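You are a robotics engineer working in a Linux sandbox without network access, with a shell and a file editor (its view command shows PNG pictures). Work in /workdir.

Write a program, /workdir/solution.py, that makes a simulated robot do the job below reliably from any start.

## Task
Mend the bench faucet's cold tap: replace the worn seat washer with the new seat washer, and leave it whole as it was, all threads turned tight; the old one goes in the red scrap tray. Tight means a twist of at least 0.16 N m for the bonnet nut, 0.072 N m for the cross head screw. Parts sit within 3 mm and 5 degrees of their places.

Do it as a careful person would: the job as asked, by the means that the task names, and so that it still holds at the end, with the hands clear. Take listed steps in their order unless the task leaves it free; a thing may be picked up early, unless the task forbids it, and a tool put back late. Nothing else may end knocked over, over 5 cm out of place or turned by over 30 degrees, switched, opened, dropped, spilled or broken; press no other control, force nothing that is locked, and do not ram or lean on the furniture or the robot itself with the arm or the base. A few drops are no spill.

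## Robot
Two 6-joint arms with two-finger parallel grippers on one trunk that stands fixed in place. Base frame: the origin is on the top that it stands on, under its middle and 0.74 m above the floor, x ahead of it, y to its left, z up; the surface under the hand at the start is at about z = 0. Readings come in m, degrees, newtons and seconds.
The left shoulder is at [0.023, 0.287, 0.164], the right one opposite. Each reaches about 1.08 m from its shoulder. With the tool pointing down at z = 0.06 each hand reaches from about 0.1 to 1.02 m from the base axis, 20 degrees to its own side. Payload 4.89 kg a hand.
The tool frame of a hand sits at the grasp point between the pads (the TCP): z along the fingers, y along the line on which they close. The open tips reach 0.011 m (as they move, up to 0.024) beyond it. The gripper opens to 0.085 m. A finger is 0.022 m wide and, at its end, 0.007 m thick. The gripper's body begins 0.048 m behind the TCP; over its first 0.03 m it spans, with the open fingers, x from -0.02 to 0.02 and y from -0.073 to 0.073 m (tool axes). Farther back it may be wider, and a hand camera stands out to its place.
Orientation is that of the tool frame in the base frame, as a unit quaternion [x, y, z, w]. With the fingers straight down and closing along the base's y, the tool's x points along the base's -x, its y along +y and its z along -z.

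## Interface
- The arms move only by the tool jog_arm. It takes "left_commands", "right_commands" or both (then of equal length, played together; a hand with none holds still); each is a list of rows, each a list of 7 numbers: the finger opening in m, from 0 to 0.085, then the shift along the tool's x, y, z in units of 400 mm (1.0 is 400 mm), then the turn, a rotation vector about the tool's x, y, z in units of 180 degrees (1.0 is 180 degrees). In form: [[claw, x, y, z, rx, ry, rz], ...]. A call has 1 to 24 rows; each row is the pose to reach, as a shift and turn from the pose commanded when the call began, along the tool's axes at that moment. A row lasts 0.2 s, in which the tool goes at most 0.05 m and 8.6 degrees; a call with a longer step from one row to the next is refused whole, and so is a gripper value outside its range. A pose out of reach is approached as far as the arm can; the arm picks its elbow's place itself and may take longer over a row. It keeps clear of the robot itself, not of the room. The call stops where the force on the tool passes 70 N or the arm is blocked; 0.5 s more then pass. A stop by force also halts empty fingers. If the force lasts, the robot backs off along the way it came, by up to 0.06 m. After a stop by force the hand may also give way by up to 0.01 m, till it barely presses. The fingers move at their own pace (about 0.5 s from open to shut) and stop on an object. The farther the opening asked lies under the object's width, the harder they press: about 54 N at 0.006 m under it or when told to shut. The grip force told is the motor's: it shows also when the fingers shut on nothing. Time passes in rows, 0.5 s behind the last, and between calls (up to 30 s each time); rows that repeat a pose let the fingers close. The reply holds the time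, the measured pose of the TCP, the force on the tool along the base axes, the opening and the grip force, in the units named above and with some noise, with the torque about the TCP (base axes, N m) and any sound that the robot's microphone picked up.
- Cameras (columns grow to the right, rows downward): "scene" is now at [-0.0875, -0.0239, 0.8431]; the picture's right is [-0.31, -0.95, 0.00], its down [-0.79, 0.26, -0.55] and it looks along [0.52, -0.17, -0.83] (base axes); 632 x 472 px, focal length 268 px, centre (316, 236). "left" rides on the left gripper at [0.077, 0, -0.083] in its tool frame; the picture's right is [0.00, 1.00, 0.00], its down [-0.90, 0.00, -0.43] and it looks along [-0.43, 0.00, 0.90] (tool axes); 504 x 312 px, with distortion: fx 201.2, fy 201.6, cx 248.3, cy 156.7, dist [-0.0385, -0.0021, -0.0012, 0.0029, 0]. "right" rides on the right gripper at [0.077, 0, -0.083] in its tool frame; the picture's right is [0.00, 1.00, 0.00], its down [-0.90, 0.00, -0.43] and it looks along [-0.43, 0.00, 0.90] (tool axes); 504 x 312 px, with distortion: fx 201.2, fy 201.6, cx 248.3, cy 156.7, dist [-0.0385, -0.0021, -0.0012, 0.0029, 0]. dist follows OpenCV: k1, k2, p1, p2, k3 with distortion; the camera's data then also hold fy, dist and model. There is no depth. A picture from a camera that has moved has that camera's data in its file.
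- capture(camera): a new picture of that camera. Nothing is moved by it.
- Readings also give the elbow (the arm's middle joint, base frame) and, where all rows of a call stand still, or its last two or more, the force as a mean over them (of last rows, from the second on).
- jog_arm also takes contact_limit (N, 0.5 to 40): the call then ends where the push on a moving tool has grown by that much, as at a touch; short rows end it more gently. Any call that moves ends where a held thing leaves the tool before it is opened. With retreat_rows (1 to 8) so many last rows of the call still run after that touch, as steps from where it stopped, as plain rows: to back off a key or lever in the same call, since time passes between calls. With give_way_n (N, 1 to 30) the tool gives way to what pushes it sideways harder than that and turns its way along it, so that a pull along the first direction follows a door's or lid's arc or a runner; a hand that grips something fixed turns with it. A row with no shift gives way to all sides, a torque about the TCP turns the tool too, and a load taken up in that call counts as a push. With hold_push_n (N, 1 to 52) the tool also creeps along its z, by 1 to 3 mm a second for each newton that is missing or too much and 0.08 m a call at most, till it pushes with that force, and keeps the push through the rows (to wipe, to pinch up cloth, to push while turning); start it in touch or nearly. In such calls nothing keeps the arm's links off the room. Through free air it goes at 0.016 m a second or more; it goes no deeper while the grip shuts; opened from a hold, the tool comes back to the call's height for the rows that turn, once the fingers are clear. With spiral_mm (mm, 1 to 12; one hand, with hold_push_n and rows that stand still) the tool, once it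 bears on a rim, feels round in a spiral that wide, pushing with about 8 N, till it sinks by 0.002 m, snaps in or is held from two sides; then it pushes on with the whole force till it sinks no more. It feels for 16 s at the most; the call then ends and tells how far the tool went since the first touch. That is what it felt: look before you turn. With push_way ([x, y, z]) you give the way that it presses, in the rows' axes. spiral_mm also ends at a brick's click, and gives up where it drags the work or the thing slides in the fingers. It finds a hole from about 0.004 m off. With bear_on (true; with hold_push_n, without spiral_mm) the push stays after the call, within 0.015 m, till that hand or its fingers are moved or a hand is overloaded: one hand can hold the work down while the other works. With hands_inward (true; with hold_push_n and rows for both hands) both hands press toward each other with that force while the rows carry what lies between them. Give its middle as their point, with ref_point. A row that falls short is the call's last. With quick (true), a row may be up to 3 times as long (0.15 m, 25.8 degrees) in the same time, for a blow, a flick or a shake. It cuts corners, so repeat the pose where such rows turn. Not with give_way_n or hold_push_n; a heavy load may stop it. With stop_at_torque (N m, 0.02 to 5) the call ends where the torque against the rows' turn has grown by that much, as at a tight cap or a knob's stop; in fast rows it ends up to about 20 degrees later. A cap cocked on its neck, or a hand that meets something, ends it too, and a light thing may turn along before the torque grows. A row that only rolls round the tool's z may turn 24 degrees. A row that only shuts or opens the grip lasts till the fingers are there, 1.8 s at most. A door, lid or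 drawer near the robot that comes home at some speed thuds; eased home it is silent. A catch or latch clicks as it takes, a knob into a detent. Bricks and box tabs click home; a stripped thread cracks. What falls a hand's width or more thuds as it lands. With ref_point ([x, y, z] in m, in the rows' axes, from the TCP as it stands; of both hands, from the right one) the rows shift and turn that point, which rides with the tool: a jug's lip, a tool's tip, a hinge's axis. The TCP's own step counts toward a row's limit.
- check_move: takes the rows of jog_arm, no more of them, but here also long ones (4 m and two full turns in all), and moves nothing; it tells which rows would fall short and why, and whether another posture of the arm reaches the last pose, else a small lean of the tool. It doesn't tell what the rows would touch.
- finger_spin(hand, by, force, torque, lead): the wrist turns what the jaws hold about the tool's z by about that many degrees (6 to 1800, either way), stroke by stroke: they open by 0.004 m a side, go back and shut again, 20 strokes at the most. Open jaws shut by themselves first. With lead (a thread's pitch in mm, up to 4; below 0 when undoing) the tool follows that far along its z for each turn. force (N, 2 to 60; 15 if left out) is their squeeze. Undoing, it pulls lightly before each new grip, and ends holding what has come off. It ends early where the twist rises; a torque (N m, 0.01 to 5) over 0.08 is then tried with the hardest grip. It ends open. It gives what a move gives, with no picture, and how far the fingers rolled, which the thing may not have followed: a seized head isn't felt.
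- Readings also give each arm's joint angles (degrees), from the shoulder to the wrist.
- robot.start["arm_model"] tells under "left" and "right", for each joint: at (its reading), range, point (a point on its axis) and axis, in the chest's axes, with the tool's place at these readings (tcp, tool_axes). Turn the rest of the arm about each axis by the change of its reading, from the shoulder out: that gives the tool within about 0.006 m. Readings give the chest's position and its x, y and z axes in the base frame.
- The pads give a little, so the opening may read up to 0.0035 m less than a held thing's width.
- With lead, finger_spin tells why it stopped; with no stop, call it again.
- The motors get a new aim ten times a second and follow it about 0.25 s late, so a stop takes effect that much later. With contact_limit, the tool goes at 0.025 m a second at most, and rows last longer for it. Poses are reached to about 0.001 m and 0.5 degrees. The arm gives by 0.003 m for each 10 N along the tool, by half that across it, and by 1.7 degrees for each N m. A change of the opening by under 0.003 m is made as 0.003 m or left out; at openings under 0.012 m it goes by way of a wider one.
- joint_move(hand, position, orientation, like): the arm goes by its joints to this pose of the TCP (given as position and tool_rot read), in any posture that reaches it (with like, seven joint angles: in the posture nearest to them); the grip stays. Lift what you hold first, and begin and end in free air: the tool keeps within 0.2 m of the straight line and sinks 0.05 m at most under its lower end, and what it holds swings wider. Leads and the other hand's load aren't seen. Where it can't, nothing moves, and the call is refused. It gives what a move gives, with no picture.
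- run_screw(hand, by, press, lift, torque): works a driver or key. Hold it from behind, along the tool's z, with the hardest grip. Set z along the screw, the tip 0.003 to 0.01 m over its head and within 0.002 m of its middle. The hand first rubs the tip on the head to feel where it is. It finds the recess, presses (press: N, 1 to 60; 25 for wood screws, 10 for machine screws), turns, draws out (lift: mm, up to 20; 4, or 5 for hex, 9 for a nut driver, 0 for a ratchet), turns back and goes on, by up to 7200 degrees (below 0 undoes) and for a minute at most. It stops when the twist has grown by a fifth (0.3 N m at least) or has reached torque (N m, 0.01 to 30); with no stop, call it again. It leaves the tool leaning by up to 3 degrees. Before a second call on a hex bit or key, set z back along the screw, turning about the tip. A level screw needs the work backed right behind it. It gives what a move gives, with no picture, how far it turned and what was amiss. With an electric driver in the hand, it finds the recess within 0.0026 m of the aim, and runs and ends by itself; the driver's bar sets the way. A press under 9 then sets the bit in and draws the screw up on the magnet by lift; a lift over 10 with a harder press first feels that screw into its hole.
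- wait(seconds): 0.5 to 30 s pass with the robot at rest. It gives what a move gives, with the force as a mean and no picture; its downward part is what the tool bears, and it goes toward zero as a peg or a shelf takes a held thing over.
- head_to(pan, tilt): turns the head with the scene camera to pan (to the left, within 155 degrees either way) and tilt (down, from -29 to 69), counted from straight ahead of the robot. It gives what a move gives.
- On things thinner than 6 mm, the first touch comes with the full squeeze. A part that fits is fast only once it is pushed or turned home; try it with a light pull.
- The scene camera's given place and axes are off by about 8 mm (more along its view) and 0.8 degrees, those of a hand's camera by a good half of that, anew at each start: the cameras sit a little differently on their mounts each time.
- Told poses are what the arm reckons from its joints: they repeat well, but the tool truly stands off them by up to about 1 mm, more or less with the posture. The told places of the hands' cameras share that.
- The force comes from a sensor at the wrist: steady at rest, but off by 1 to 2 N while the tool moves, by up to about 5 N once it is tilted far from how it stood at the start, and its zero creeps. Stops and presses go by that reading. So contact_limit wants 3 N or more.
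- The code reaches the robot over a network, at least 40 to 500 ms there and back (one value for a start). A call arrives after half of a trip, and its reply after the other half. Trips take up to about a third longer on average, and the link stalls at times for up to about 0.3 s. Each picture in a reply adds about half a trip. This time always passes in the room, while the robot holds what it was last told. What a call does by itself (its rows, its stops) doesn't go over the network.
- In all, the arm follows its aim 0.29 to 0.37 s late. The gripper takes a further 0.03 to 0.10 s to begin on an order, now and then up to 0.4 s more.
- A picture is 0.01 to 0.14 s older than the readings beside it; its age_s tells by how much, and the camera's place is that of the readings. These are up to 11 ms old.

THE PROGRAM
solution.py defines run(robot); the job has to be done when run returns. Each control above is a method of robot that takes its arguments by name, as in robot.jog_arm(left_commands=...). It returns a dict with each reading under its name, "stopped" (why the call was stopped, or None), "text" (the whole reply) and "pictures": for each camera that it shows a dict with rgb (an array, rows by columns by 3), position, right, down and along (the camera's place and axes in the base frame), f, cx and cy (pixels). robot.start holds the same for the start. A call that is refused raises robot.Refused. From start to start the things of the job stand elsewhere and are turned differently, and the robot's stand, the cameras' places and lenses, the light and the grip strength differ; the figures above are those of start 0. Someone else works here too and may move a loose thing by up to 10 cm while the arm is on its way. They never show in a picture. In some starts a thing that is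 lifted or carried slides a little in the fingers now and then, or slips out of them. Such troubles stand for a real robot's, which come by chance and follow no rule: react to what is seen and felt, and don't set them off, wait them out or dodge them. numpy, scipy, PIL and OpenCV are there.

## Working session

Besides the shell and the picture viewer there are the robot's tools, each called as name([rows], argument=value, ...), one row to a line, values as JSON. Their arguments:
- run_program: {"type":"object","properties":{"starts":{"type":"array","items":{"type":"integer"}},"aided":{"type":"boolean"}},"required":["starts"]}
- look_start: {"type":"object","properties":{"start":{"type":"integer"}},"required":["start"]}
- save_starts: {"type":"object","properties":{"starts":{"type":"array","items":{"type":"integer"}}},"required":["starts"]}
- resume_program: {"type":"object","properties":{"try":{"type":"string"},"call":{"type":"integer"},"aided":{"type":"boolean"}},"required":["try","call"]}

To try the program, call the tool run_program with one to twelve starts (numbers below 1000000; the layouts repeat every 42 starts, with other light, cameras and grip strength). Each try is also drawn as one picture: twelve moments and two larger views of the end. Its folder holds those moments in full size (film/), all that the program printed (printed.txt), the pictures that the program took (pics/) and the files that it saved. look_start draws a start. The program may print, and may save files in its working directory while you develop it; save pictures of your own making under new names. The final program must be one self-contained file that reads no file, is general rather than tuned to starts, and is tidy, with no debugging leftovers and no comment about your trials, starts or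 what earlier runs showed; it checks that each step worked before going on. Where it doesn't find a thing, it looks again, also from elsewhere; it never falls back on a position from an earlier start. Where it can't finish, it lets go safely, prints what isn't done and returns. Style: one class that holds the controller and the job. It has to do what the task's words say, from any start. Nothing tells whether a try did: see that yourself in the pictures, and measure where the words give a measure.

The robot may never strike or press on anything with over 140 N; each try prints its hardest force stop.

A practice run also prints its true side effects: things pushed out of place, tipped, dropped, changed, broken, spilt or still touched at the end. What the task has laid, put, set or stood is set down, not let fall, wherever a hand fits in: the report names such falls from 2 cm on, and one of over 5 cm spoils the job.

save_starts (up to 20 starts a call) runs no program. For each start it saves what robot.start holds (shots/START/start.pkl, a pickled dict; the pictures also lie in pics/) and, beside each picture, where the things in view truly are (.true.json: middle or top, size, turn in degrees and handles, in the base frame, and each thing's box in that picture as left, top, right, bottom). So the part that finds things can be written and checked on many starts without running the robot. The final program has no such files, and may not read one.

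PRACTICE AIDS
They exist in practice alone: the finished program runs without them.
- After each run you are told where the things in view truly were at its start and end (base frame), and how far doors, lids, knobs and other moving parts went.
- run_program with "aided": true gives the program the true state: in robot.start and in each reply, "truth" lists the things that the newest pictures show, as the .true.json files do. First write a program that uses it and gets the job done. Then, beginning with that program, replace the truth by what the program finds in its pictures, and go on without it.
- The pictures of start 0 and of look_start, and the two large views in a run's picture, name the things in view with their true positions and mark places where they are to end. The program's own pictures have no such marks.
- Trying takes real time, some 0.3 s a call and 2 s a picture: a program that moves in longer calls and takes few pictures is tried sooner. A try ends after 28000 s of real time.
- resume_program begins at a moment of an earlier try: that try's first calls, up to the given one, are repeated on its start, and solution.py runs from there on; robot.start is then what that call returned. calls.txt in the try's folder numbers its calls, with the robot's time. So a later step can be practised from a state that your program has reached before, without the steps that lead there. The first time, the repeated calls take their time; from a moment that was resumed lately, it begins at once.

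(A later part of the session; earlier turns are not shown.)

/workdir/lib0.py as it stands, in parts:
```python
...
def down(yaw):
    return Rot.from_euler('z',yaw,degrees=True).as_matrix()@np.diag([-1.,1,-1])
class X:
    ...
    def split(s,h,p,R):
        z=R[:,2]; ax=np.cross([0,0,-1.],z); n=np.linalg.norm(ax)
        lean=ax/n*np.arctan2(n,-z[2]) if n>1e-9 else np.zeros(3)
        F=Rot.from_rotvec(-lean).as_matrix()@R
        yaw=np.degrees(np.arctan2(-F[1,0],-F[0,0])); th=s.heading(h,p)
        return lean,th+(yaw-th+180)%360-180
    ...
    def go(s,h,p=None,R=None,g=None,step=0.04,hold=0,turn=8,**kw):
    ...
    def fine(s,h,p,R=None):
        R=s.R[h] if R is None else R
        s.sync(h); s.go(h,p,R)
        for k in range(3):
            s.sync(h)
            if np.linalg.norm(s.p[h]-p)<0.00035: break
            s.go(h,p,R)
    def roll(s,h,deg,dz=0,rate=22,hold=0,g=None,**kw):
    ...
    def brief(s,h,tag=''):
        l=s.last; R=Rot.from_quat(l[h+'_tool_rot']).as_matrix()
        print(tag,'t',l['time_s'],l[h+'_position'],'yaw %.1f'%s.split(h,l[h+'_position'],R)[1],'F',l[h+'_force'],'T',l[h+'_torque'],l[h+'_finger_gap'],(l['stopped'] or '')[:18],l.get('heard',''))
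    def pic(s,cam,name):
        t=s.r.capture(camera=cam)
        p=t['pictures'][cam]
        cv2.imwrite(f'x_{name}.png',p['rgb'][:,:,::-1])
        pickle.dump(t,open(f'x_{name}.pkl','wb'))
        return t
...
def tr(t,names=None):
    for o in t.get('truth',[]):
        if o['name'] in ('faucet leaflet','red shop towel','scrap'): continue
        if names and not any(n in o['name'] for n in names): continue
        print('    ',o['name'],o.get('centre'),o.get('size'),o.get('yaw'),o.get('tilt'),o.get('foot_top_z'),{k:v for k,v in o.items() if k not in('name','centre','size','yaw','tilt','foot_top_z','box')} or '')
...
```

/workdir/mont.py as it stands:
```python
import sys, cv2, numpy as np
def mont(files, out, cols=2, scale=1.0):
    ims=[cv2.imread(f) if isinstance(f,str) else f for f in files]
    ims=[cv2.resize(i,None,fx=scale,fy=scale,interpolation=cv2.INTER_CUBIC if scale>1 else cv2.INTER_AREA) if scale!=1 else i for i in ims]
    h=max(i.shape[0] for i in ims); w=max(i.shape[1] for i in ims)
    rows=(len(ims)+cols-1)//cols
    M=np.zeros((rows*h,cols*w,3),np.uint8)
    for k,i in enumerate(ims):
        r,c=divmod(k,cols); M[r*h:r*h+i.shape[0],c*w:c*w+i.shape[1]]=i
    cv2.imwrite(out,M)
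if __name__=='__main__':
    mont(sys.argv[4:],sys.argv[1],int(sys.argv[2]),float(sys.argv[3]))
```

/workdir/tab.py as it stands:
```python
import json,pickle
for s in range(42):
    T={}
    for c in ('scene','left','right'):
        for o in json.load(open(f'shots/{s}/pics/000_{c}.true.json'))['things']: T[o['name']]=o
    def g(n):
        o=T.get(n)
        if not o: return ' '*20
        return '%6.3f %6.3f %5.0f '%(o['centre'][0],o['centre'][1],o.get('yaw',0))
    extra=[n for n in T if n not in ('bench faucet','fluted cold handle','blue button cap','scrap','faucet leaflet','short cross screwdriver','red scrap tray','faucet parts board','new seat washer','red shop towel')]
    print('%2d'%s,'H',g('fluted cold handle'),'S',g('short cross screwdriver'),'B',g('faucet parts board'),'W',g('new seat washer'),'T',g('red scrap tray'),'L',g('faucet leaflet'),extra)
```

```bash
cd /workdir && tail -60 solution.py; cat runs/018_start4/printed.txt | tail -40; ls runs/018_start4 shots/4 shots/4/pics
```

```text
            elif np.linalg.norm(s.p[h]-s.last[h+'_position'])>0.02: raise RuntimeError('off '+s.last['text'])
        return s.last
    def fine(s,h,p,R=None):
        R=s.R[h] if R is None else R
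        s.sync(h); s.go(h,p,R)
        for k in range(3):
            s.sync(h)
            if np.linalg.norm(s.p[h]-p)<0.00035: break
            s.go(h,p,R)
    def roll(s,h,deg,dz=0,rate=22,hold=0,g=None,**kw):
        "deg>0 is clockwise from above"
        if g is not None: s.g[h]=g
        n=max(1,int(np.ceil(abs(deg)/rate)))
        rows=[[s.g[h],0,0,dz*k/n/0.4,0,0,deg*k/n/180] for k in range(1,n+1)]
        rows+=[rows[-1]]*hold
        s.last=s.r.jog_arm(**{h+'_commands':[[float(v) for v in r] for r in rows]},**kw)
        if s.last['stopped'] or kw: s.sync(h)
        else:
            s.p[h]=s.p[h]+s.R[h][:,2]*dz; s.R[h]=s.R[h]@Rot.from_euler('z',deg,degrees=True).as_matrix()
    def brief(s,h,tag=''):
        l=s.last; R=Rot.from_quat(l[h+'_tool_rot']).as_matrix()
        print(tag,'t',l['time_s'],l[h+'_position'],'yaw %.1f'%s.split(h,l[h+'_position'],R)[1],'F',l[h+'_force'],'T',l[h+'_torque'],l[h+'_finger_gap'],(l['stopped'] or '')[:18],l.get('heard',''))
    def pic(s,cam,name):
        t=s.r.capture(camera=cam)
        p=t['pictures'][cam]
        cv2.imwrite(f'x_{name}.png',p['rgb'][:,:,::-1])
        pickle.dump(t,open(f'x_{name}.pkl','wb'))
        return t
    def aim(s,h,target,dist,yaw=0,pitch=0):
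        "camera looks at target from dist; pitch tilts the tool about its y"
        R=down(yaw)@Rot.from_euler('y',pitch,degrees=True).as_matrix()
        c=np.array(target)-dist*(R@np.array([-0.43,0,0.903]))
        return c-R@np.array([0.077,0,-0.083]),R
def tip(g): return 0.011+np.sqrt(0.0575**2-(g/2-0.0055)**2)-0.044
def tr(t,names=None):
    for o in t.get('truth',[]):
        if o['name'] in ('faucet leaflet','red shop towel','scrap'): continue
        if names and not any(n in o['name'] for n in names): continue
        print('    ',o['name'],o.get('centre'),o.get('size'),o.get('yaw'),o.get('tilt'),o.get('foot_top_z'),{k:v for k,v in o.items() if k not in('name','centre','size','yaw','tilt','foot_top_z','box')} or '')
def extra(t):
    keys=[k for k in t if not k.startswith(('left_','right_','chest','head','pictures','truth','text','time_s','stopped')) and 'joints allow' not in k]
    print('   extra',{k:t[k] for k in keys})
def tail(t):
    print('   |',' | '.join(l for l in t['text'].split('\n') if not l.startswith(('left_','right_','chest','head pan','time_s','left joints','right joints')))[:230])
def run(robot):
    x=X(robot); h='left'; x.g[h]=0
    H=np.array([0.3072,-0.0392,0.0]); Z=np.array([0,0,1.])
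    x.roll(h,0,0,g=0.045,hold=2); x.sync(h); x.go(h,H+0.22*Z,down(0))
    P=np.array([0.4408,0.2194,0]); x.go(h,P+0.22*Z,g=0.06); x.fine(h,P+0.07*Z); x.fine(h,P+0.0391*Z); x.roll(h,0,0,g=0,hold=4); x.brief(h,'grip')
    x.go(h,P+0.23*Z); x.go(h,H+0.23*Z,down(66)); x.fine(h,H+0.18*Z); t=x.pic('right','r0'); tr(t,['handle','head'])
    x.go(h,H+0.128*Z,step=0.005,contact_limit=5); x.brief(h,'down'); t=x.pic('right','r1'); tr(t,['handle','head'])
    for k in range(3):
        x.roll(h,0,0.002,hold=2); x.brief(h,'push')
    x.roll(h,0,-0.006,hold=1); x.roll(h,0,0,g=0.06,hold=3); x.fine(h,H+0.18*Z); t=x.pic(h,'l0'); tr(t,['handle','head'])
    S=np.array([0.3773,0.3571,0])
    x.go(h,H+0.22*Z); x.go(h,S+0.22*Z,down(-20),0.05); x.fine(h,S+0.17*Z); x.fine(h,S+0.124*Z); x.roll(h,0,0,g=0,hold=4); x.brief(h,'grip')
    x.go(h,S+0.19*Z,step=0.015); x.go(h,S+0.29*Z); x.go(h,H+0.29*Z,down(100))
    for yaw in (100,10,-80,-170):
        x.fine(h,H+0.26*Z,down(yaw)); t=x.pic('right',f'd{yaw}'); tr(t,['driver'])
    x.fine(h,H+0.26*Z,down(100)); x.pic(h,'l1')
grip t 945.0 [0.4414, 0.2199, 0.0394] yaw 0.1 F [0.4, -0.7, -1.0] T [0.0, 0.08, 0.0] 0.0396  
     fluted cold handle [0.307, -0.04, 0.165] [0.04, 0.04, 0.048] -113.0 0 [0.14, 0.189] 
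     cross head screw [0.308, -0.041, 0.182] [0.009, 0.009, 0.015] 117.0 0 [0.175, 0.19] 
down t 956.2 [0.3078, -0.0389, 0.1312] yaw 66.0 F [0.7, -0.7, 0.1] T [0.1, 0.14, 0.02] 0.0396 stopped in row 11  
     fluted cold handle [0.308, -0.04, 0.116] [0.04, 0.04, 0.048] -113.0 0 [0.092, 0.141] 
     cross head screw [0.307, -0.04, 0.138] [0.009, 0.009, 0.015] 117.0 0 [0.131, 0.146] 
push t 957.6 [0.3078, -0.039, 0.1312] yaw 66.0 F [-0.1, 0.2, 4.9] T [0.16, 0.14, 0.03] 0.0396  
push t 958.9 [0.3078, -0.039, 0.1312] yaw 66.0 F [-1.2, 1.7, 9.9] T [0.13, 0.14, 0.02] 0.0396  
push t 960.2 [0.3078, -0.0391, 0.1312] yaw 66.0 F [-2.1, 2.5, 15.0] T [0.2, 0.17, 0.02] 0.0396  
     fluted cold handle [0.308, -0.04, 0.116] [0.04, 0.04, 0.048] -113.0 0 [0.092, 0.14] 
     cross head screw [0.307, -0.04, 0.138] [0.009, 0.009, 0.015] 117.0 0 [0.131, 0.146] 
grip t 977.3 [0.3772, 0.3577, 0.1245] yaw -20.1 F [0.3, -0.9, 1.9] T [0.08, 0.09, 0.01] 0.0259  
     short cross screwdriver [0.307, -0.04, 0.221] [0.03, 0.027, 0.137] 40.0 2 [0.151, 0.29] 
     short cross screwdriver [0.307, -0.04, 0.221] [0.03, 0.027, 0.137] -50.0 2 [0.152, 0.29] 
     short cross screwdriver [0.307, -0.04, 0.221] [0.03, 0.027, 0.137] -140.0 2 [0.152, 0.29] 
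     short cross screwdriver [0.307, -0.04, 0.221] [0.03, 0.027, 0.137] 130.0 2 [0.152, 0.29] 
runs/018_start4:
calls.txt
film
film.png
pics
printed.txt
solution.py
x_d-170.pkl
x_d-170.png
x_d-80.pkl
x_d-80.png
x_d10.pkl
x_d10.png
x_d100.pkl
x_d100.png
x_l0.pkl
x_l0.png
x_l1.pkl
x_l1.png
x_r0.pkl
x_r0.png
x_r1.pkl
x_r1.png

shots/4:
pics
start.pkl

shots/4/pics:
000_left.json
000_left.png
000_left.true.json
000_right.json
000_right.png
000_right.true.json
000_scene.json
000_scene.png
000_scene.true.json
```

View /workdir/start0/pics/000_scene.png

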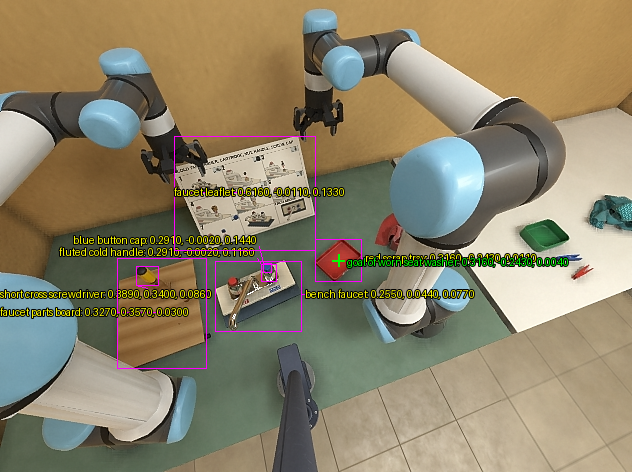

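```bash
cd /workdir && python tab.py; python mont.py v/m.png 2 1.5 runs/018_start4/x_l0.png runs/018_start4/x_l1.png runs/018_start4/x_r1.png runs/018_start4/x_d100.png; cat shots/4/pics/000_scene.true.json | head -c 2500
```

```text
 0 H  0.291 -0.002   -82  S  0.389  0.340   -87  B  0.327  0.357   -87  W                      T  0.316 -0.243   -65  L  0.616 -0.011   -86  []
 1 H  0.409 -0.110   -77  S  0.400  0.221   -86  B                      W                      T                      L  0.617 -0.075   -90  []
 2 H  0.310 -0.152   -89  S  0.352  0.210   -99  B                      W                      T  0.329 -0.403  -112  L  0.621 -0.181   -88  []
 3 H  0.224 -0.231  -128  S  0.320  0.138   -89  B                      W                      T                      L  0.525 -0.143   -90  []
 4 H  0.308 -0.040  -114  S  0.376  0.357   -80  B                      W  0.240  0.387    81  T  0.310 -0.283  -103  L  0.616  0.075   -90  []
 5 H  0.289  0.011  -137  S  0.445  0.379   -98  B  0.387  0.407   -98  W                      T  0.340 -0.205  -120  L  0.614 -0.009   -92  []
 6 H  0.319  0.089   -56  S  0.423  0.468   -90  B  0.362  0.487   -90  W                      T  0.318 -0.134   -96  L  0.624  0.096   -90  []
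 7 H  0.338 -0.154   -63  S  0.358  0.215   -81  B                      W  0.218  0.090   100  T  0.339 -0.388   -73  L  0.610 -0.012   -85  []
 8 H  0.416 -0.080   -76  S  0.376  0.261   -94  B                      W                      T  0.338 -0.338  -113  L  0.625 -0.075   -90  []
 9 H  0.206 -0.150  -103  S  0.315  0.206   -97  B                      W  0.171  0.141    90  T                      L  0.548  0.014   -90  []
10 H  0.291  0.117   -54  S  0.368  0.480   -74  B  0.304  0.482   -74  W  0.205  0.394    97  T  0.306 -0.132   -63  L  0.623  0.133   -88  []
11 H  0.244 -0.210   -78  S  0.324  0.135   -90  B                      W                      T  0.244 -0.456  -108  L  0.515 -0.215   -90  []
12 H  0.310  0.034   -61  S  0.396  0.371   -85  B  0.333  0.385   -85  W                      T  0.298 -0.240   -69  L  0.623  0.051   -91  []
13 H  0.282 -0.212  -109  S  0.409  0.190   -86  B                      W                      T                      L  0.629 -0.217   -89  []
14 H  0.393 -0.077   -70  S  0.369  0.241   -96  B  0.310  0.267   -96  W                      T  0.298 -0.352  -124  L  0.621 -0.025   -90  []
15 H  0.235 -0.062   -83  S  0.361  0.291   -90  B                      W                      T                      L  0.581 -0.002   -90  []
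16 H  0.364 -0.142   -96  S  0.365  0.199   -84  B                      W                      T                      L  0.571 -0.166   -90  []
17 H  0.414 -0.050   -89  S  0.415  0.312   -94  B                      W  0.211  0.312    93  T  0.333 -0.288  -110  L  0.625  0.040   -90  []
18 H  0.283 -0.240  -124  S  0.347  0.126  -101  B  0.291  0.157  -101  W                      T  0.345 -0.460   -91  L  0.625 -0.160   -90  []
19 H  0.297  0.038   -74  S  0.399  0.418   -91  B  0.338  0.439   -91  W                      T                      L  0.567  0.080   -90  []
20 H  0.404 -0.181   -86  S  0.410  0.143   -92  B  0.349  0.164   -92  W                      T                      L  0.632 -0.150   -90  []
21 H  0.314  0.174   -52  S  0.363  0.529   -94  B                      W  0.188  0.442   172  T  0.253 -0.083  -120  L  0.576  0.221   -91  []
22 H  0.315 -0.159   -52  S  0.399  0.180   -83  B                      W  0.214  0.115   -72  T  0.320 -0.429  -100  L  0.616 -0.133   -92  []
23 H  0.303  0.017   -70  S  0.428  0.380   -99  B  0.371  0.409   -99  W                      T  0.336 -0.266  -116  L  0.618  0.029   -87  []
24 H  0.342 -0.226   -81  S  0.394  0.147  -101  B                      W                      T                      L  0.625 -0.160   -90  []
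25 H  0.282  0.001   -81  S  0.425  0.372   -91  B  0.364  0.392   -91  W                      T                      L  0.624  0.019   -91  []
26 H  0.241 -0.156  -111  S  0.344  0.201   -96  B                      W                      T                      L  0.565 -0.171   -92  []
27 H  0.259 -0.193  -104  S  0.366  0.130   -89  B  0.304  0.148   -89  W                      T  0.299 -0.386   -63  L  0.578 -0.200   -89  []
28 H  0.356 -0.195   -66  S  0.351  0.159   -93  B                      W                      T  0.322 -0.485   -83  L  0.620 -0.185   -88  []
29 H  0.291 -0.108   -64  S  0.422  0.288   -91  B                      W                      T  0.336 -0.357   -74  L  0.614 -0.058   -94  []
30 H  0.339 -0.242   -91  S  0.320  0.122   -88  B                      W                      T                      L  0.573 -0.146   -87  []
31 H  0.251  0.006  -130  S  0.352  0.401   -91  B                      W                      T  0.288 -0.216  -112  L  0.566  0.067   -86  []
32 H  0.316  0.106   -79  S  0.395  0.470   -99  B                      W                      T  0.323 -0.180  -103  L  0.625  0.140   -90  []
33 H  0.335  0.091   -89  S  0.422  0.479   -92  B  0.361  0.501   -92  W  0.250  0.448    -1  T  0.312 -0.186   -86  L  0.626  0.116   -89  []
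34 H  0.327 -0.078   -50  S  0.407  0.280   -81  B                      W                      T  0.336 -0.368   -66  L  0.625 -0.060   -90  []
35 H  0.313  0.096   -65  S  0.419  0.478   -95  B  0.359  0.503   -95  W                      T                      L  0.625  0.140   -90  []
36 H  0.340  0.119   -63  S  0.415  0.443   -92  B  0.354  0.464   -92  W                      T  0.317 -0.157  -121  L  0.623  0.128   -90  []
37 H  0.401 -0.128   -95  S  0.341  0.220   -96  B                      W                      T  0.294 -0.309   -55  L  0.622 -0.044   -91  []
38 H  0.302 -0.066   -86  S  0.361  0.291   -90  B                      W                      T                      L  0.575 -0.010   -90  []
39 H  0.402  0.117   -65  S  0.371  0.442   -84  B  0.308  0.455   -84  W                      T  0.297 -0.121   -77  L  0.623  0.097   -91  []
40 H  0.281 -0.033   -79  S  0.376  0.343   -84  B                      W  0.186  0.277   -30  T  0.299 -0.283  -104  L  0.623  0.012   -88  []
41 H  0.241 -0.200  -120  S  0.384  0.158   -98  B                      W  0.196  0.187    13  T  0.318 -0.473  -104  L  0.617 -0.170   -94  []
{"time_s": 0.0, "things": [{"name": "bench faucet", "centre": [0.301, 0.018, 0.077], "size": [0.25, 0.188, 0.155], "yaw": -114.0, "tilt": 0, "foot_top_z": [0.0, 0.155], "box": [257, 209, 335, 260]}, {"name": "new seat washer", "centre": [0.24, 0.387, 0.015], "size": [0.014, 0.014, 0.011], "yaw": 81.0, "tilt": 0, "foot_top_z": [0.009, 0.02]}, {"name": "fluted cold handle", "centre": [0.308, -0.04, 0.116], "size": [0.04, 0.04, 0.048], "yaw": -114.0, "tilt": 0, "foot_top_z": [0.092, 0.14], "box": [306, 218, 317, 233]}, {"name": "blue button cap", "centre": [0.308, -0.04, 0.144], "size": [0.022, 0.022, 0.014], "yaw": -114.0, "tilt": 0, "foot_top_z":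 [0.137, 0.15], "box": [308, 217, 315, 224]}, {"name": "scrap", "top": [0.31, -0.283, 0.004], "size": [0.134, 0.094], "yaw": -103.0}, {"name": "faucet leaflet", "centre": [0.616, 0.075, 0.133], "size": [0.42, 0.193, 0.265], "yaw": -90.0, "tilt": 0, "foot_top_z": [0.0, 0.265], "box": [209, 113, 330, 199]}, {"name": "short cross screwdriver", "centre": [0.376, 0.357, 0.086], "size": [0.03, 0.027, 0.137], "yaw": -80.0, "tilt": 1, "foot_top_z": [0.017, 0.154], "box": [187, 208, 203, 226]}, {"name": "red scrap tray", "centre": [0.31, -0.283, 0.011], "size": [0.14, 0.1, 0.022], "yaw": -103.0, "tilt": 0, "foot_top_z": [0.0, 0.022], "box": [356, 218, 394, 247]}]}
```

View /workdir/v/m.png

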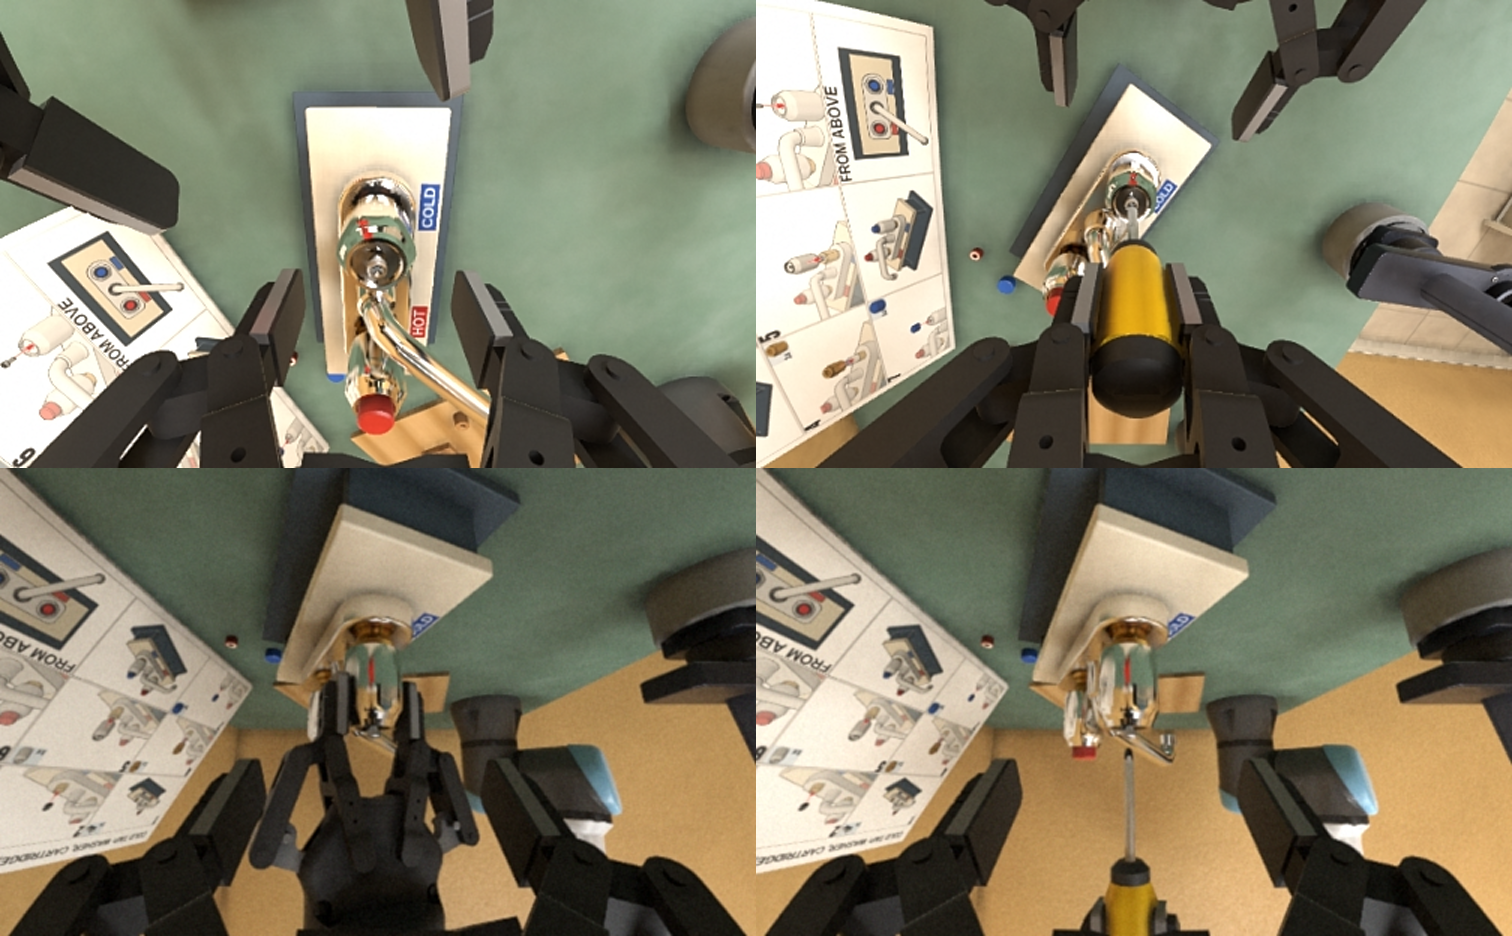

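```bash
cd /workdir && cat > /tmp/a.py <<'E'
import pickle,numpy as np,cv2
from mont import mont
ims=[]
for y in (100,10,-80,-170):
    t=pickle.load(open(f'runs/018_start4/x_d{y}.pkl','rb')); p=t['pictures']['right']
    print(y,t['left_position'],p['position'],p['right'],p['along'])
    ims.append(p['rgb'][150:230,218:278,::-1])
mont(ims,'v/m.png',4,6)
E
PYTHONPATH=. python /tmp/a.py; tail -5 runs/018_start4/calls.txt
```

```text
470 1009.9 s jog_arm
471 1010.8 s jog_arm
472 1011.7 s jog_arm
473 1012.6 s jog_arm
474 1012.6 s captureTraceback (most recent call last):
  File "/tmp/a.py", line 1, in <module>
    import pickle,numpy as np,cv2
ModuleNotFoundError: No module named 'cv2'
```

View /workdir/v/m.png

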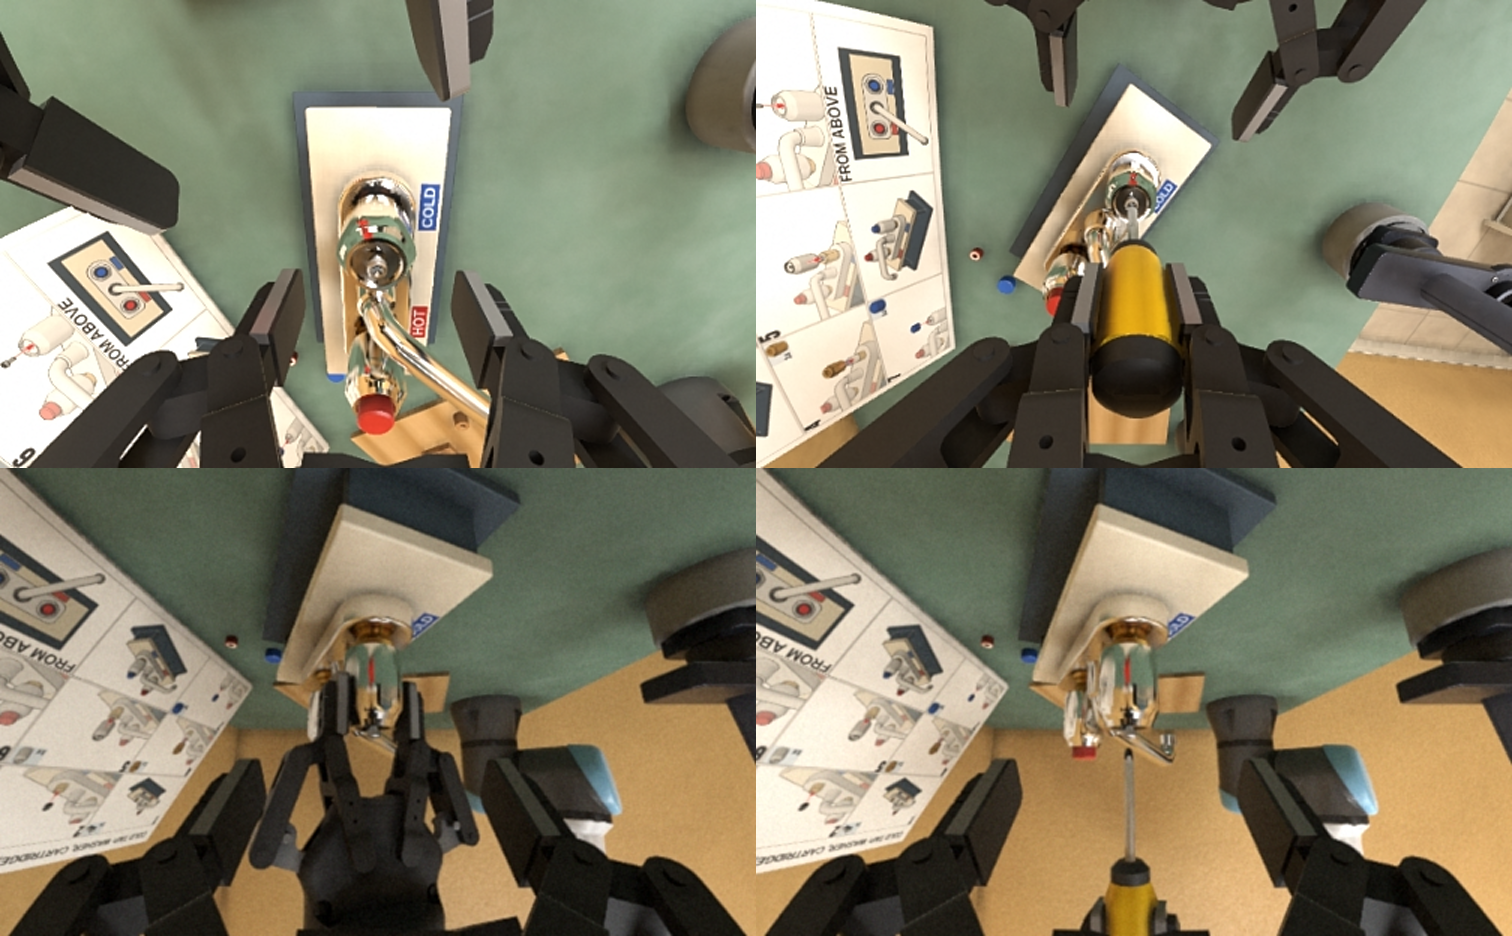

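```bash
cd /workdir && python - < /tmp/a.py
```

```text
Traceback (most recent call last):
  File "<stdin>", line 6, in <module>
KeyError: 'left_position'
```

View /workdir/v/m.png

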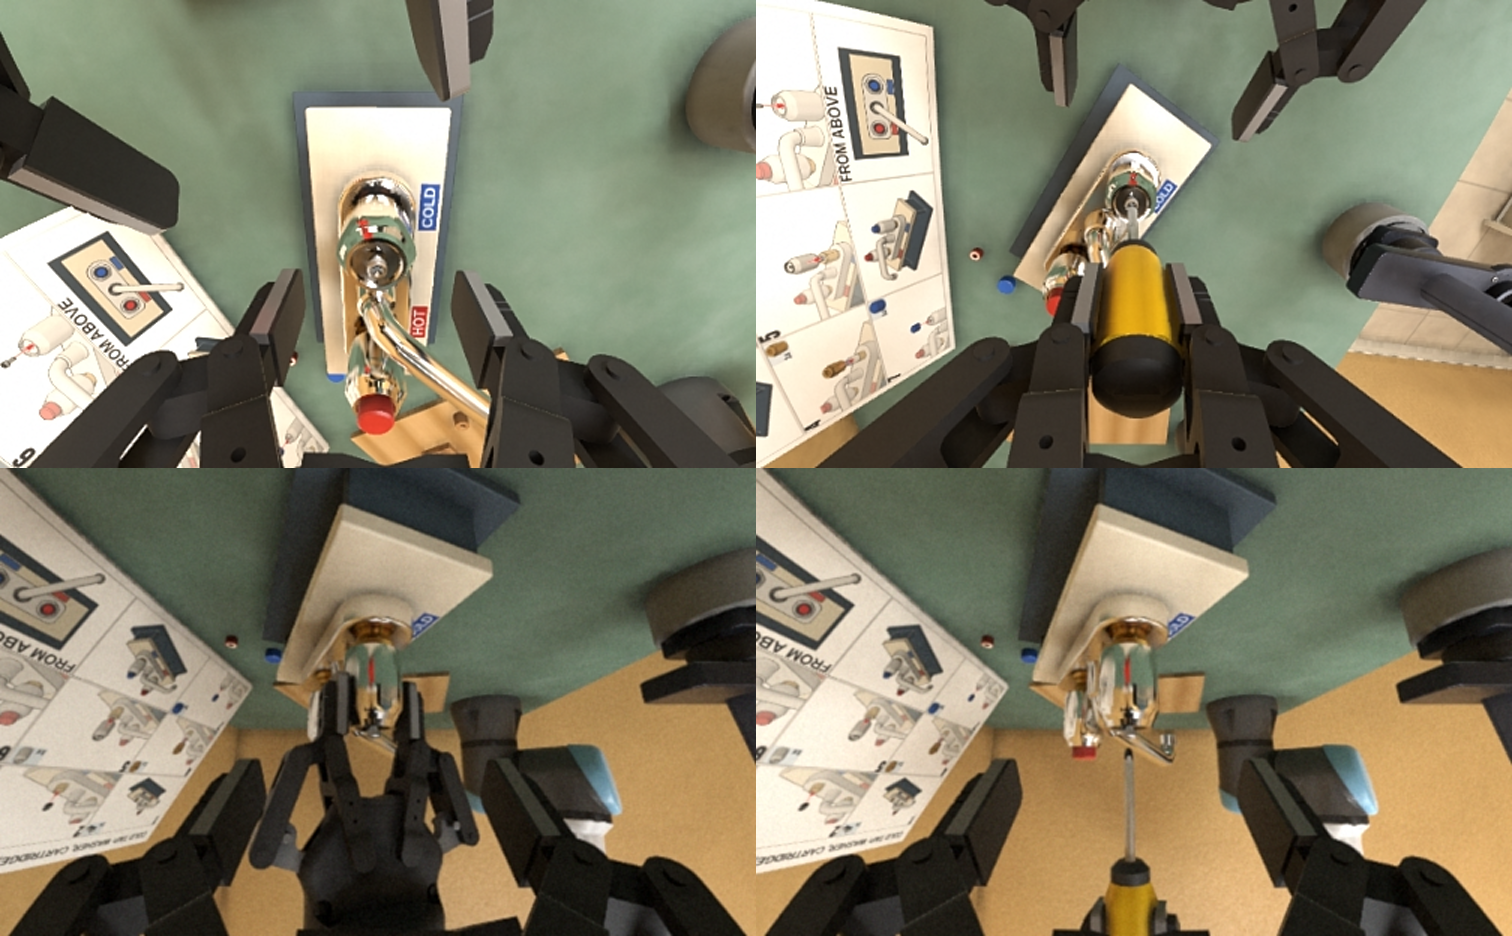

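```bash
cd /workdir && cat lib0.py > solution.py && cat >> solution.py <<'E'
def run(robot):
    x=X(robot) if 'left_position' in robot.start else None
    if x is None:
        robot.start=robot.wait(seconds=0.5); x=X(robot)
    h='left'; x.g[h]=0
    H=np.array([0.3072,-0.0392,0.0]); Z=np.array([0,0,1.])
    x.fine(h,H+0.26*Z,down(100))
    for s in range(2):
        x.go(h,H+0.24*Z,step=0.004,contact_limit=4); x.brief(h,'down')
        for k in range(9):
            x.roll(h,30,0,hold_push_n=8); x.brief(h,'turn')
        t=x.pic('right',f'a{s}'); tr(t,['driver','head','handle'])
        x.roll(h,0,-0.010,hold=1); x.brief(h,'up')
        x.roll(h,-270); x.fine(h,H+0.258*Z,down(100))
E
```

```text
(no output)
```

resume_program(try="018_start4", call=473, aided=true)

```text
start 4: the program ran to its end; ended at 1054 s after 38 calls; force stops 0; side effects: bf driver is still touched; picture: runs/019_start4/film.png
truly, at the start (base frame, m): bench faucet middle [0.301, 0.018, 0.077], turned -114.0 degrees; new seat washer middle [0.24, 0.387, 0.015], turned 81.0 degrees; fluted cold handle middle [0.308, -0.04, 0.116], turned -114.0 degrees; blue button cap middle [0.308, -0.04, 0.144], turned -114.0 degrees; scrap top [0.31, -0.283, 0.004], turned -103.0 degrees; faucet leaflet middle [0.616, 0.075, 0.133], turned -90.0 degrees; short cross screwdriver middle [0.376, 0.357, 0.086], turned -80.0 degrees; red scrap tray middle [0.31, -0.283, 0.011], turned -103.0 degrees
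truly, at the end (base frame, m): bench faucet middle [0.301, 0.018, 0.077], turned -114.0 degrees; fluted cold handle middle [0.308, -0.04, 0.116], turned -113.0 degrees; blue button cap middle [0.441, 0.149, 0.007], turned -114.0 degrees; cold stem cartridge middle [0.307, -0.04, 0.114], turned -112.0 degrees; bonnet nut middle [0.307, -0.04, 0.099], turned 16.0 degrees; cross head screw middle [0.307, -0.04, 0.137], turned 130.0 degrees; worn seat washer middle [0.48, 0.11, 0.006], turned -180.0 degrees; scrap top [0.31, -0.283, 0.004], turned -103.0 degrees; short cross screwdriver middle [0.307, -0.04, 0.218], turned 40.0 degrees; red scrap tray middle [0.31, -0.283, 0.011], turned -103.0 degrees; faucet leaflet middle [0.616, 0.075, 0.133], turned -90.0 degrees; red shop towel middle [0.323, -0.524, 0.018], its own corners [[0.279, -0.515, 0.001], [0.243, -0.582, 0.015], [0.361, -0.673, 0.003], [0.341, -0.397, 0.001]], 33% lying open
.3, -1.6, 7.0] T [-0.05, 0.03, 0.0] 0.0259  
turn t 1020.8 [0.3081, -0.0403, 0.253] yaw 9.8 F [1.0, -2.3, 7.3] T [-0.17, 0.12, 0.01] 0.0259  
turn t 1021.8 [0.3081, -0.0401, 0.2529] yaw -20.3 F [-0.5, -2.6, 7.3] T [-0.14, 0.27, 0.01] 0.0259  
turn t 1022.9 [0.3074, -0.0406, 0.253] yaw -50.3 F [-0.2, -2.7, 7.6] T [-0.13, 0.27, 0.01] 0.0259  
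turn t 1024.0 [0.3078, -0.0401, 0.2499] yaw -80.3 F [-0.2, -3.4, 1.8] T [-0.23, 0.17, 0.01] 0.0259  
turn t 1025.0 [0.307, -0.0403, 0.2499] yaw -110.4 F [-1.7, -2.3, 6.5] T [-0.21, 0.43, 0.02] 0.0259  
turn t 1026.1 [0.307, -0.0404, 0.2498] yaw -140.0 F [-3.2, -0.7, 8.3] T [-0.01, 0.52, 0.03] 0.0259  
turn t 1027.2 [0.3061, -0.0396, 0.2497] yaw -170.2 F [-3.0, 0.4, 8.8] T [0.21, 0.5, 0.01] 0.0259  
     fluted cold handle [0.308, -0.04, 0.116] [0.04, 0.04, 0.048] -113.0 0 [0.092, 0.14] 
     cross head screw [0.307, -0.04, 0.138] [0.009, 0.009, 0.015] -48.0 0 [0.13, 0.145] 
     short cross screwdriver [0.306, -0.04, 0.211] [0.03, 0.027, 0.137] 130.0 1 [0.142, 0.28] 
up t 1028.4 [0.307, -0.0397, 0.2563] yaw -170.2 F [0.9, -0.5, -2.0] T [0.05, 0.14, -0.01] 0.0259  
down t 1036.5 [0.3067, -0.0401, 0.2529] yaw 100.3 F [0.8, -0.7, -0.5] T [0.11, 0.13, 0.02] 0.0259 stopped in row 4 ( 
turn t 1037.5 [0.3066, -0.0403, 0.2528] yaw 70.2 F [0.3, 0.5, 10.7] T [0.12, 0.03, 0.01] 0.0259  
turn t 1038.6 [0.3069, -0.04, 0.2528] yaw 40.0 F [-0.3, -1.0, 8.4] T [0.03, 0.23, 0.01] 0.0259  
turn t 1039.7 [0.3064, -0.04, 0.2527] yaw 10.0 F [-1.0, -0.1, 6.1] T [0.11, 0.33, 0.02] 0.0259  
turn t 1040.8 [0.306, -0.04, 0.2526] yaw -20.0 F [-0.6, 0.3, 6.4] T [0.17, 0.29, 0.0] 0.0259  
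turn t 1041.8 [0.3063, -0.0401, 0.2525] yaw -49.9 F [-0.9, -1.6, 6.0] T [-0.08, 0.34, 0.01] 0.0259  
turn t 1042.9 [0.3074, -0.0406, 0.2496] yaw -79.9 F [1.8, -3.1, 0.3] T [-0.13, 0.01, 0.01] 0.0259  
turn t 1044.0 [0.3066, -0.0403, 0.2494] yaw -109.8 F [-0.7, -1.9, 8.5] T [-0.23, 0.18, 0.03] 0.0259  
turn t 1045.0 [0.3058, -0.0404, 0.2494] yaw -139.8 F [-1.7, -0.8, 9.7] T [0.06, 0.28, 0.01] 0.0259  
turn t 1046.1 [0.3061, -0.0399, 0.2493] yaw -170.0 F [-2.5, -0.2, 8.6] T [0.03, 0.46, 0.04] 0.0259  
     fluted cold handle [0.308, -0.04, 0.116] [0.04, 0.04, 0.048] -113.0 0 [0.092, 0.14] 
     cross head screw [0.307, -0.04, 0.137] [0.009, 0.009, 0.015] 130.0 0 [0.13, 0.145] 
     short cross screwdriver [0.306, -0.04, 0.21] [0.03, 0.027, 0.137] 130.0 1 [0.141, 0.279] 
up t 1047.3 [0.3069, -0.0401, 0.2564] yaw -170.0 F [0.6, -0.3, -1.4] T [0.04, 0.1, 0.01] 0.0259
```

```bash
cd /workdir && cat runs/019_start4/printed.txt | head -8; cat lib0.py > solution.py && cat >> solution.py <<'E'
def run(robot):
    x=X(robot)
    h='left'; x.g[h]=0
    H=np.array([0.3072,-0.0392,0.0]); Z=np.array([0,0,1.])
    x.fine(h,H+0.26*Z,down(100))
    x.go(h,H+0.24*Z,step=0.004,contact_limit=4); x.brief(h,'down')
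    x.roll(h,180,0,hold_push_n=8,rate=15); x.brief(h,'turn')
    A=[];b=[];L=0.107
    def rec():
        l=x.last; R=Rot.from_quat(l[h+'_tool_rot']).as_matrix(); p=np.array(l[h+'_position'])
        for i in (0,1):
            A.append([i==0,i==1,-R[i,0],-R[i,1]]); b.append(p[i]+R[i,2]*L)
        print('  rec',p,np.round(p+R[:,2]*L,4),'yaw %.1f'%x.split(h,p,R)[1],l[h+'_force'],l[h+'_torque'])
    x.go(h,H+0.247*Z,down(-80),hold=1); rec()
    for yaw in (-125,-170,-125,-80,-35,10,55,100):
        x.go(h,H+0.247*Z,down(yaw),hold=1); rec()
    s=np.linalg.lstsq(np.array(A,float),np.array(b),rcond=None)[0]; print('fit',s,np.round(np.array(A,float)@s-b,4))
    H[:2]=s[:2]; e=np.array([s[2],s[3],0])
    zin=x.last[h+'_position'][2]
    def rows(path):
        R0=x.R[h];p0=x.p[h]
        out=[[0.0,*(R0.T@(H+z*Z-(p0+R0@e))/0.4),*(Rot.from_matrix(R0.T@down(y)).as_rotvec()/np.pi)] for y,z in path]
        y0=x.yaw(h)
        for r,(y,z) in zip(out,path): r[4:]=[0,0,(y0-y)/180]
        x.last=robot.jog_arm(left_commands=[[float(v) for v in r] for r in out],ref_point=[float(v) for v in e])
        y,z=path[-1]; x.R[h]=down(y); x.p[h]=H+z*Z-x.R[h]@e
    x.go(h,H+0.258*Z-down(100)@e,down(100)); x.fine(h,H+0.258*Z-down(100)@e,down(100))
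    for k in range(9):
        try:
            rows([(100,zin+0.002),(100,zin-0.003),(100,zin-0.003)]); x.brief(h,'press')
            for y in (100,10,-80):
                rows([(y-22.5*i,zin-0.003) for i in range(1,5)]); rec()
                zin=x.last[h+'_position'][2] if x.last[h+'_position'][2]<zin+0.001 else zin
                if x.last[h+'_torque'][2]>0.1: break
            if x.last[h+'_torque'][2]>0.1: break
            rows([(-170,zin+0.006)]*2+[(-170+22.5*i,zin+0.006) for i in range(1,13)])
        except robot.Refused as ex:
            print('refused',ex); return
    t=x.pic('right','a'); tr(t,['driver','head','handle'])
E
```

```text
down t 1017.5 [0.3069, -0.04, 0.2531] yaw 99.7 F [0.7, -0.4, -0.4] T [0.04, 0.09, 0.0] 0.0259 stopped in row 4 ( 
turn t 1018.6 [0.3079, -0.0396, 0.253] yaw 69.9 F [1.5, -1.1, 7.8] T [-0.04, 0.09, 0.01] 0.0259  
turn t 1019.7 [0.3076, -0.04, 0.253] yaw 39.6 F [1.3, -1.6, 7.0] T [-0.05, 0.03, 0.0] 0.0259  
turn t 1020.8 [0.3081, -0.0403, 0.253] yaw 9.8 F [1.0, -2.3, 7.3] T [-0.17, 0.12, 0.01] 0.0259  
turn t 1021.8 [0.3081, -0.0401, 0.2529] yaw -20.3 F [-0.5, -2.6, 7.3] T [-0.14, 0.27, 0.01] 0.0259  
turn t 1022.9 [0.3074, -0.0406, 0.253] yaw -50.3 F [-0.2, -2.7, 7.6] T [-0.13, 0.27, 0.01] 0.0259  
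turn t 1024.0 [0.3078, -0.0401, 0.2499] yaw -80.3 F [-0.2, -3.4, 1.8] T [-0.23, 0.17, 0.01] 0.0259  
turn t 1025.0 [0.307, -0.0403, 0.2499] yaw -110.4 F [-1.7, -2.3, 6.5] T [-0.21, 0.43, 0.02] 0.0259  
```

resume_program(try="018_start4", call=473, aided=true)

```text
start 4: the program ran to its end; ended at 1119 s after 62 calls; force stops 0; side effects: bf driver is still touched; picture: runs/020_start4/film.png
truly, at the start (base frame, m): bench faucet middle [0.301, 0.018, 0.077], turned -114.0 degrees; new seat washer middle [0.24, 0.387, 0.015], turned 81.0 degrees; fluted cold handle middle [0.308, -0.04, 0.116], turned -114.0 degrees; blue button cap middle [0.308, -0.04, 0.144], turned -114.0 degrees; scrap top [0.31, -0.283, 0.004], turned -103.0 degrees; faucet leaflet middle [0.616, 0.075, 0.133], turned -90.0 degrees; short cross screwdriver middle [0.376, 0.357, 0.086], turned -80.0 degrees; red scrap tray middle [0.31, -0.283, 0.011], turned -103.0 degrees
truly, at the end (base frame, m): bench faucet middle [0.301, 0.018, 0.077], turned -114.0 degrees; fluted cold handle middle [0.308, -0.04, 0.116], turned -114.0 degrees; blue button cap middle [0.441, 0.149, 0.007], turned -114.0 degrees; bonnet nut middle [0.307, -0.04, 0.099], turned 16.0 degrees; cross head screw middle [0.307, -0.04, 0.133], turned 135.0 degrees; worn seat washer middle [0.48, 0.11, 0.006], turned -180.0 degrees; scrap top [0.31, -0.283, 0.004], turned -103.0 degrees; short cross screwdriver middle [0.309, -0.04, 0.206], turned -50.0 degrees; red scrap tray middle [0.31, -0.283, 0.011], turned -103.0 degrees; faucet leaflet middle [0.616, 0.075, 0.133], turned -90.0 degrees; red shop towel middle [0.323, -0.524, 0.018], its own corners [[0.279, -0.515, 0.001],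 [0.243, -0.582, 0.015], [0.361, -0.673, 0.003], [0.341, -0.397, 0.001]], 33% lying open
3071, -0.0374, 0.248] yaw 99.7 F [0.4, 0.5, 6.3] T [0.17, 0.19, 0.02] 0.0259  
  rec [ 0.3093 -0.0391  0.2478] [ 0.309  -0.0385  0.1408] yaw 10.1 [1.2, 0.7, 7.5] [0.14, 0.05, 0.02]
  rec [ 0.3075 -0.041   0.2477] [ 0.3079 -0.0405  0.1407] yaw -79.8 [0.8, -0.3, 6.6] [0.07, 0.08, 0.02]
  rec [ 0.3053 -0.0398  0.2476] [ 0.3055 -0.0394  0.1406] yaw -170.1 [0.0, -0.4, 6.5] [0.01, 0.15, 0.02]
press t 1079.9 [0.3071, -0.0373, 0.2475] yaw 99.8 F [0.0, 0.6, 5.9] T [0.12, 0.15, 0.01] 0.0259  
  rec [ 0.3093 -0.0389  0.2473] [ 0.3091 -0.0387  0.1403] yaw 10.0 [0.0, -0.1, 6.9] [0.05, 0.15, 0.02]
  rec [ 0.3077 -0.041   0.2471] [ 0.3076 -0.0404  0.1401] yaw -80.0 [-0.2, 0.2, 7.5] [0.11, 0.2, 0.01]
  rec [ 0.3056 -0.04    0.2467] [ 0.3055 -0.0391  0.1397] yaw -169.9 [1.0, 0.4, 7.0] [0.17, 0.02, 0.02]
press t 1089.1 [0.3069, -0.0374, 0.2471] yaw 99.7 F [-0.2, 0.5, 7.8] T [0.17, 0.09, 0.02] 0.0259  
  rec [ 0.3092 -0.0389  0.2468] [ 0.3091 -0.0383  0.1398] yaw 9.9 [-0.2, -0.1, 7.4] [0.21, 0.16, 0.02]
  rec [ 0.3078 -0.0411  0.2466] [ 0.3077 -0.0405  0.1396] yaw -80.2 [0.2, 0.2, 6.6] [0.08, 0.18, 0.03]
  rec [ 0.3054 -0.04    0.2463] [ 0.3056 -0.0393  0.1393] yaw -170.0 [-0.6, -0.5, 6.6] [0.13, 0.13, 0.0]
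press t 1098.5 [0.3074, -0.0378, 0.2464] yaw 99.7 F [0.1, 0.7, 7.4] T [0.15, 0.13, 0.01] 0.0259  
  rec [ 0.309 -0.039  0.246] [ 0.3089 -0.0384  0.139 ] yaw 10.1 [-0.1, -0.1, 7.1] [0.17, 0.14, 0.02]
  rec [ 0.3079 -0.0413  0.2458] [ 0.3074 -0.0409  0.1388] yaw -79.9 [0.9, -0.1, 6.6] [0.08, 0.09, 0.03]
  rec [ 0.3056 -0.0396  0.2455] [ 0.3056 -0.0392  0.1385] yaw -169.9 [0.2, 0.1, 6.4] [0.0, 0.21, 0.02]
press t 1107.7 [0.3071, -0.0376, 0.2457] yaw 99.9 F [0.1, 0.9, 8.1] T [0.1, 0.17, 0.02] 0.0259  
  rec [ 0.3092 -0.0388  0.2454] [ 0.3092 -0.0384  0.1384] yaw 10.1 [-0.3, 0.1, 6.4] [0.07, 0.07, 0.02]
  rec [ 0.3077 -0.0414  0.2449] [ 0.3075 -0.0407  0.1379] yaw -80.0 [-0.7, 0.6, 7.2] [0.11, 0.11, 0.04]
  rec [ 0.3056 -0.0399  0.2452] [ 0.3057 -0.039   0.1382] yaw -169.9 [-0.7, -0.5, 7.2] [0.13, 0.19, 0.04]
press t 1116.9 [0.3071, -0.0376, 0.245] yaw 99.7 F [0.1, 0.6, 5.5] T [0.15, 0.16, 0.01] 0.0259  
  rec [ 0.309  -0.0388  0.245 ] [ 0.309  -0.0386  0.138 ] yaw 10.6 [-0.7, 0.1, 6.8] [0.03, 0.14, 0.31]
     fluted cold handle [0.308, -0.04, 0.116] [0.04, 0.04, 0.048] -114.0 0 [0.092, 0.14] 
     cross head screw [0.307, -0.04, 0.133] [0.009, 0.009, 0.015] 135.0 0 [0.126, 0.141] 
     short cross screwdriver [0.309, -0.04, 0.206] [0.03, 0.027, 0.137] -50.0 1 [0.137, 0.275]
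```

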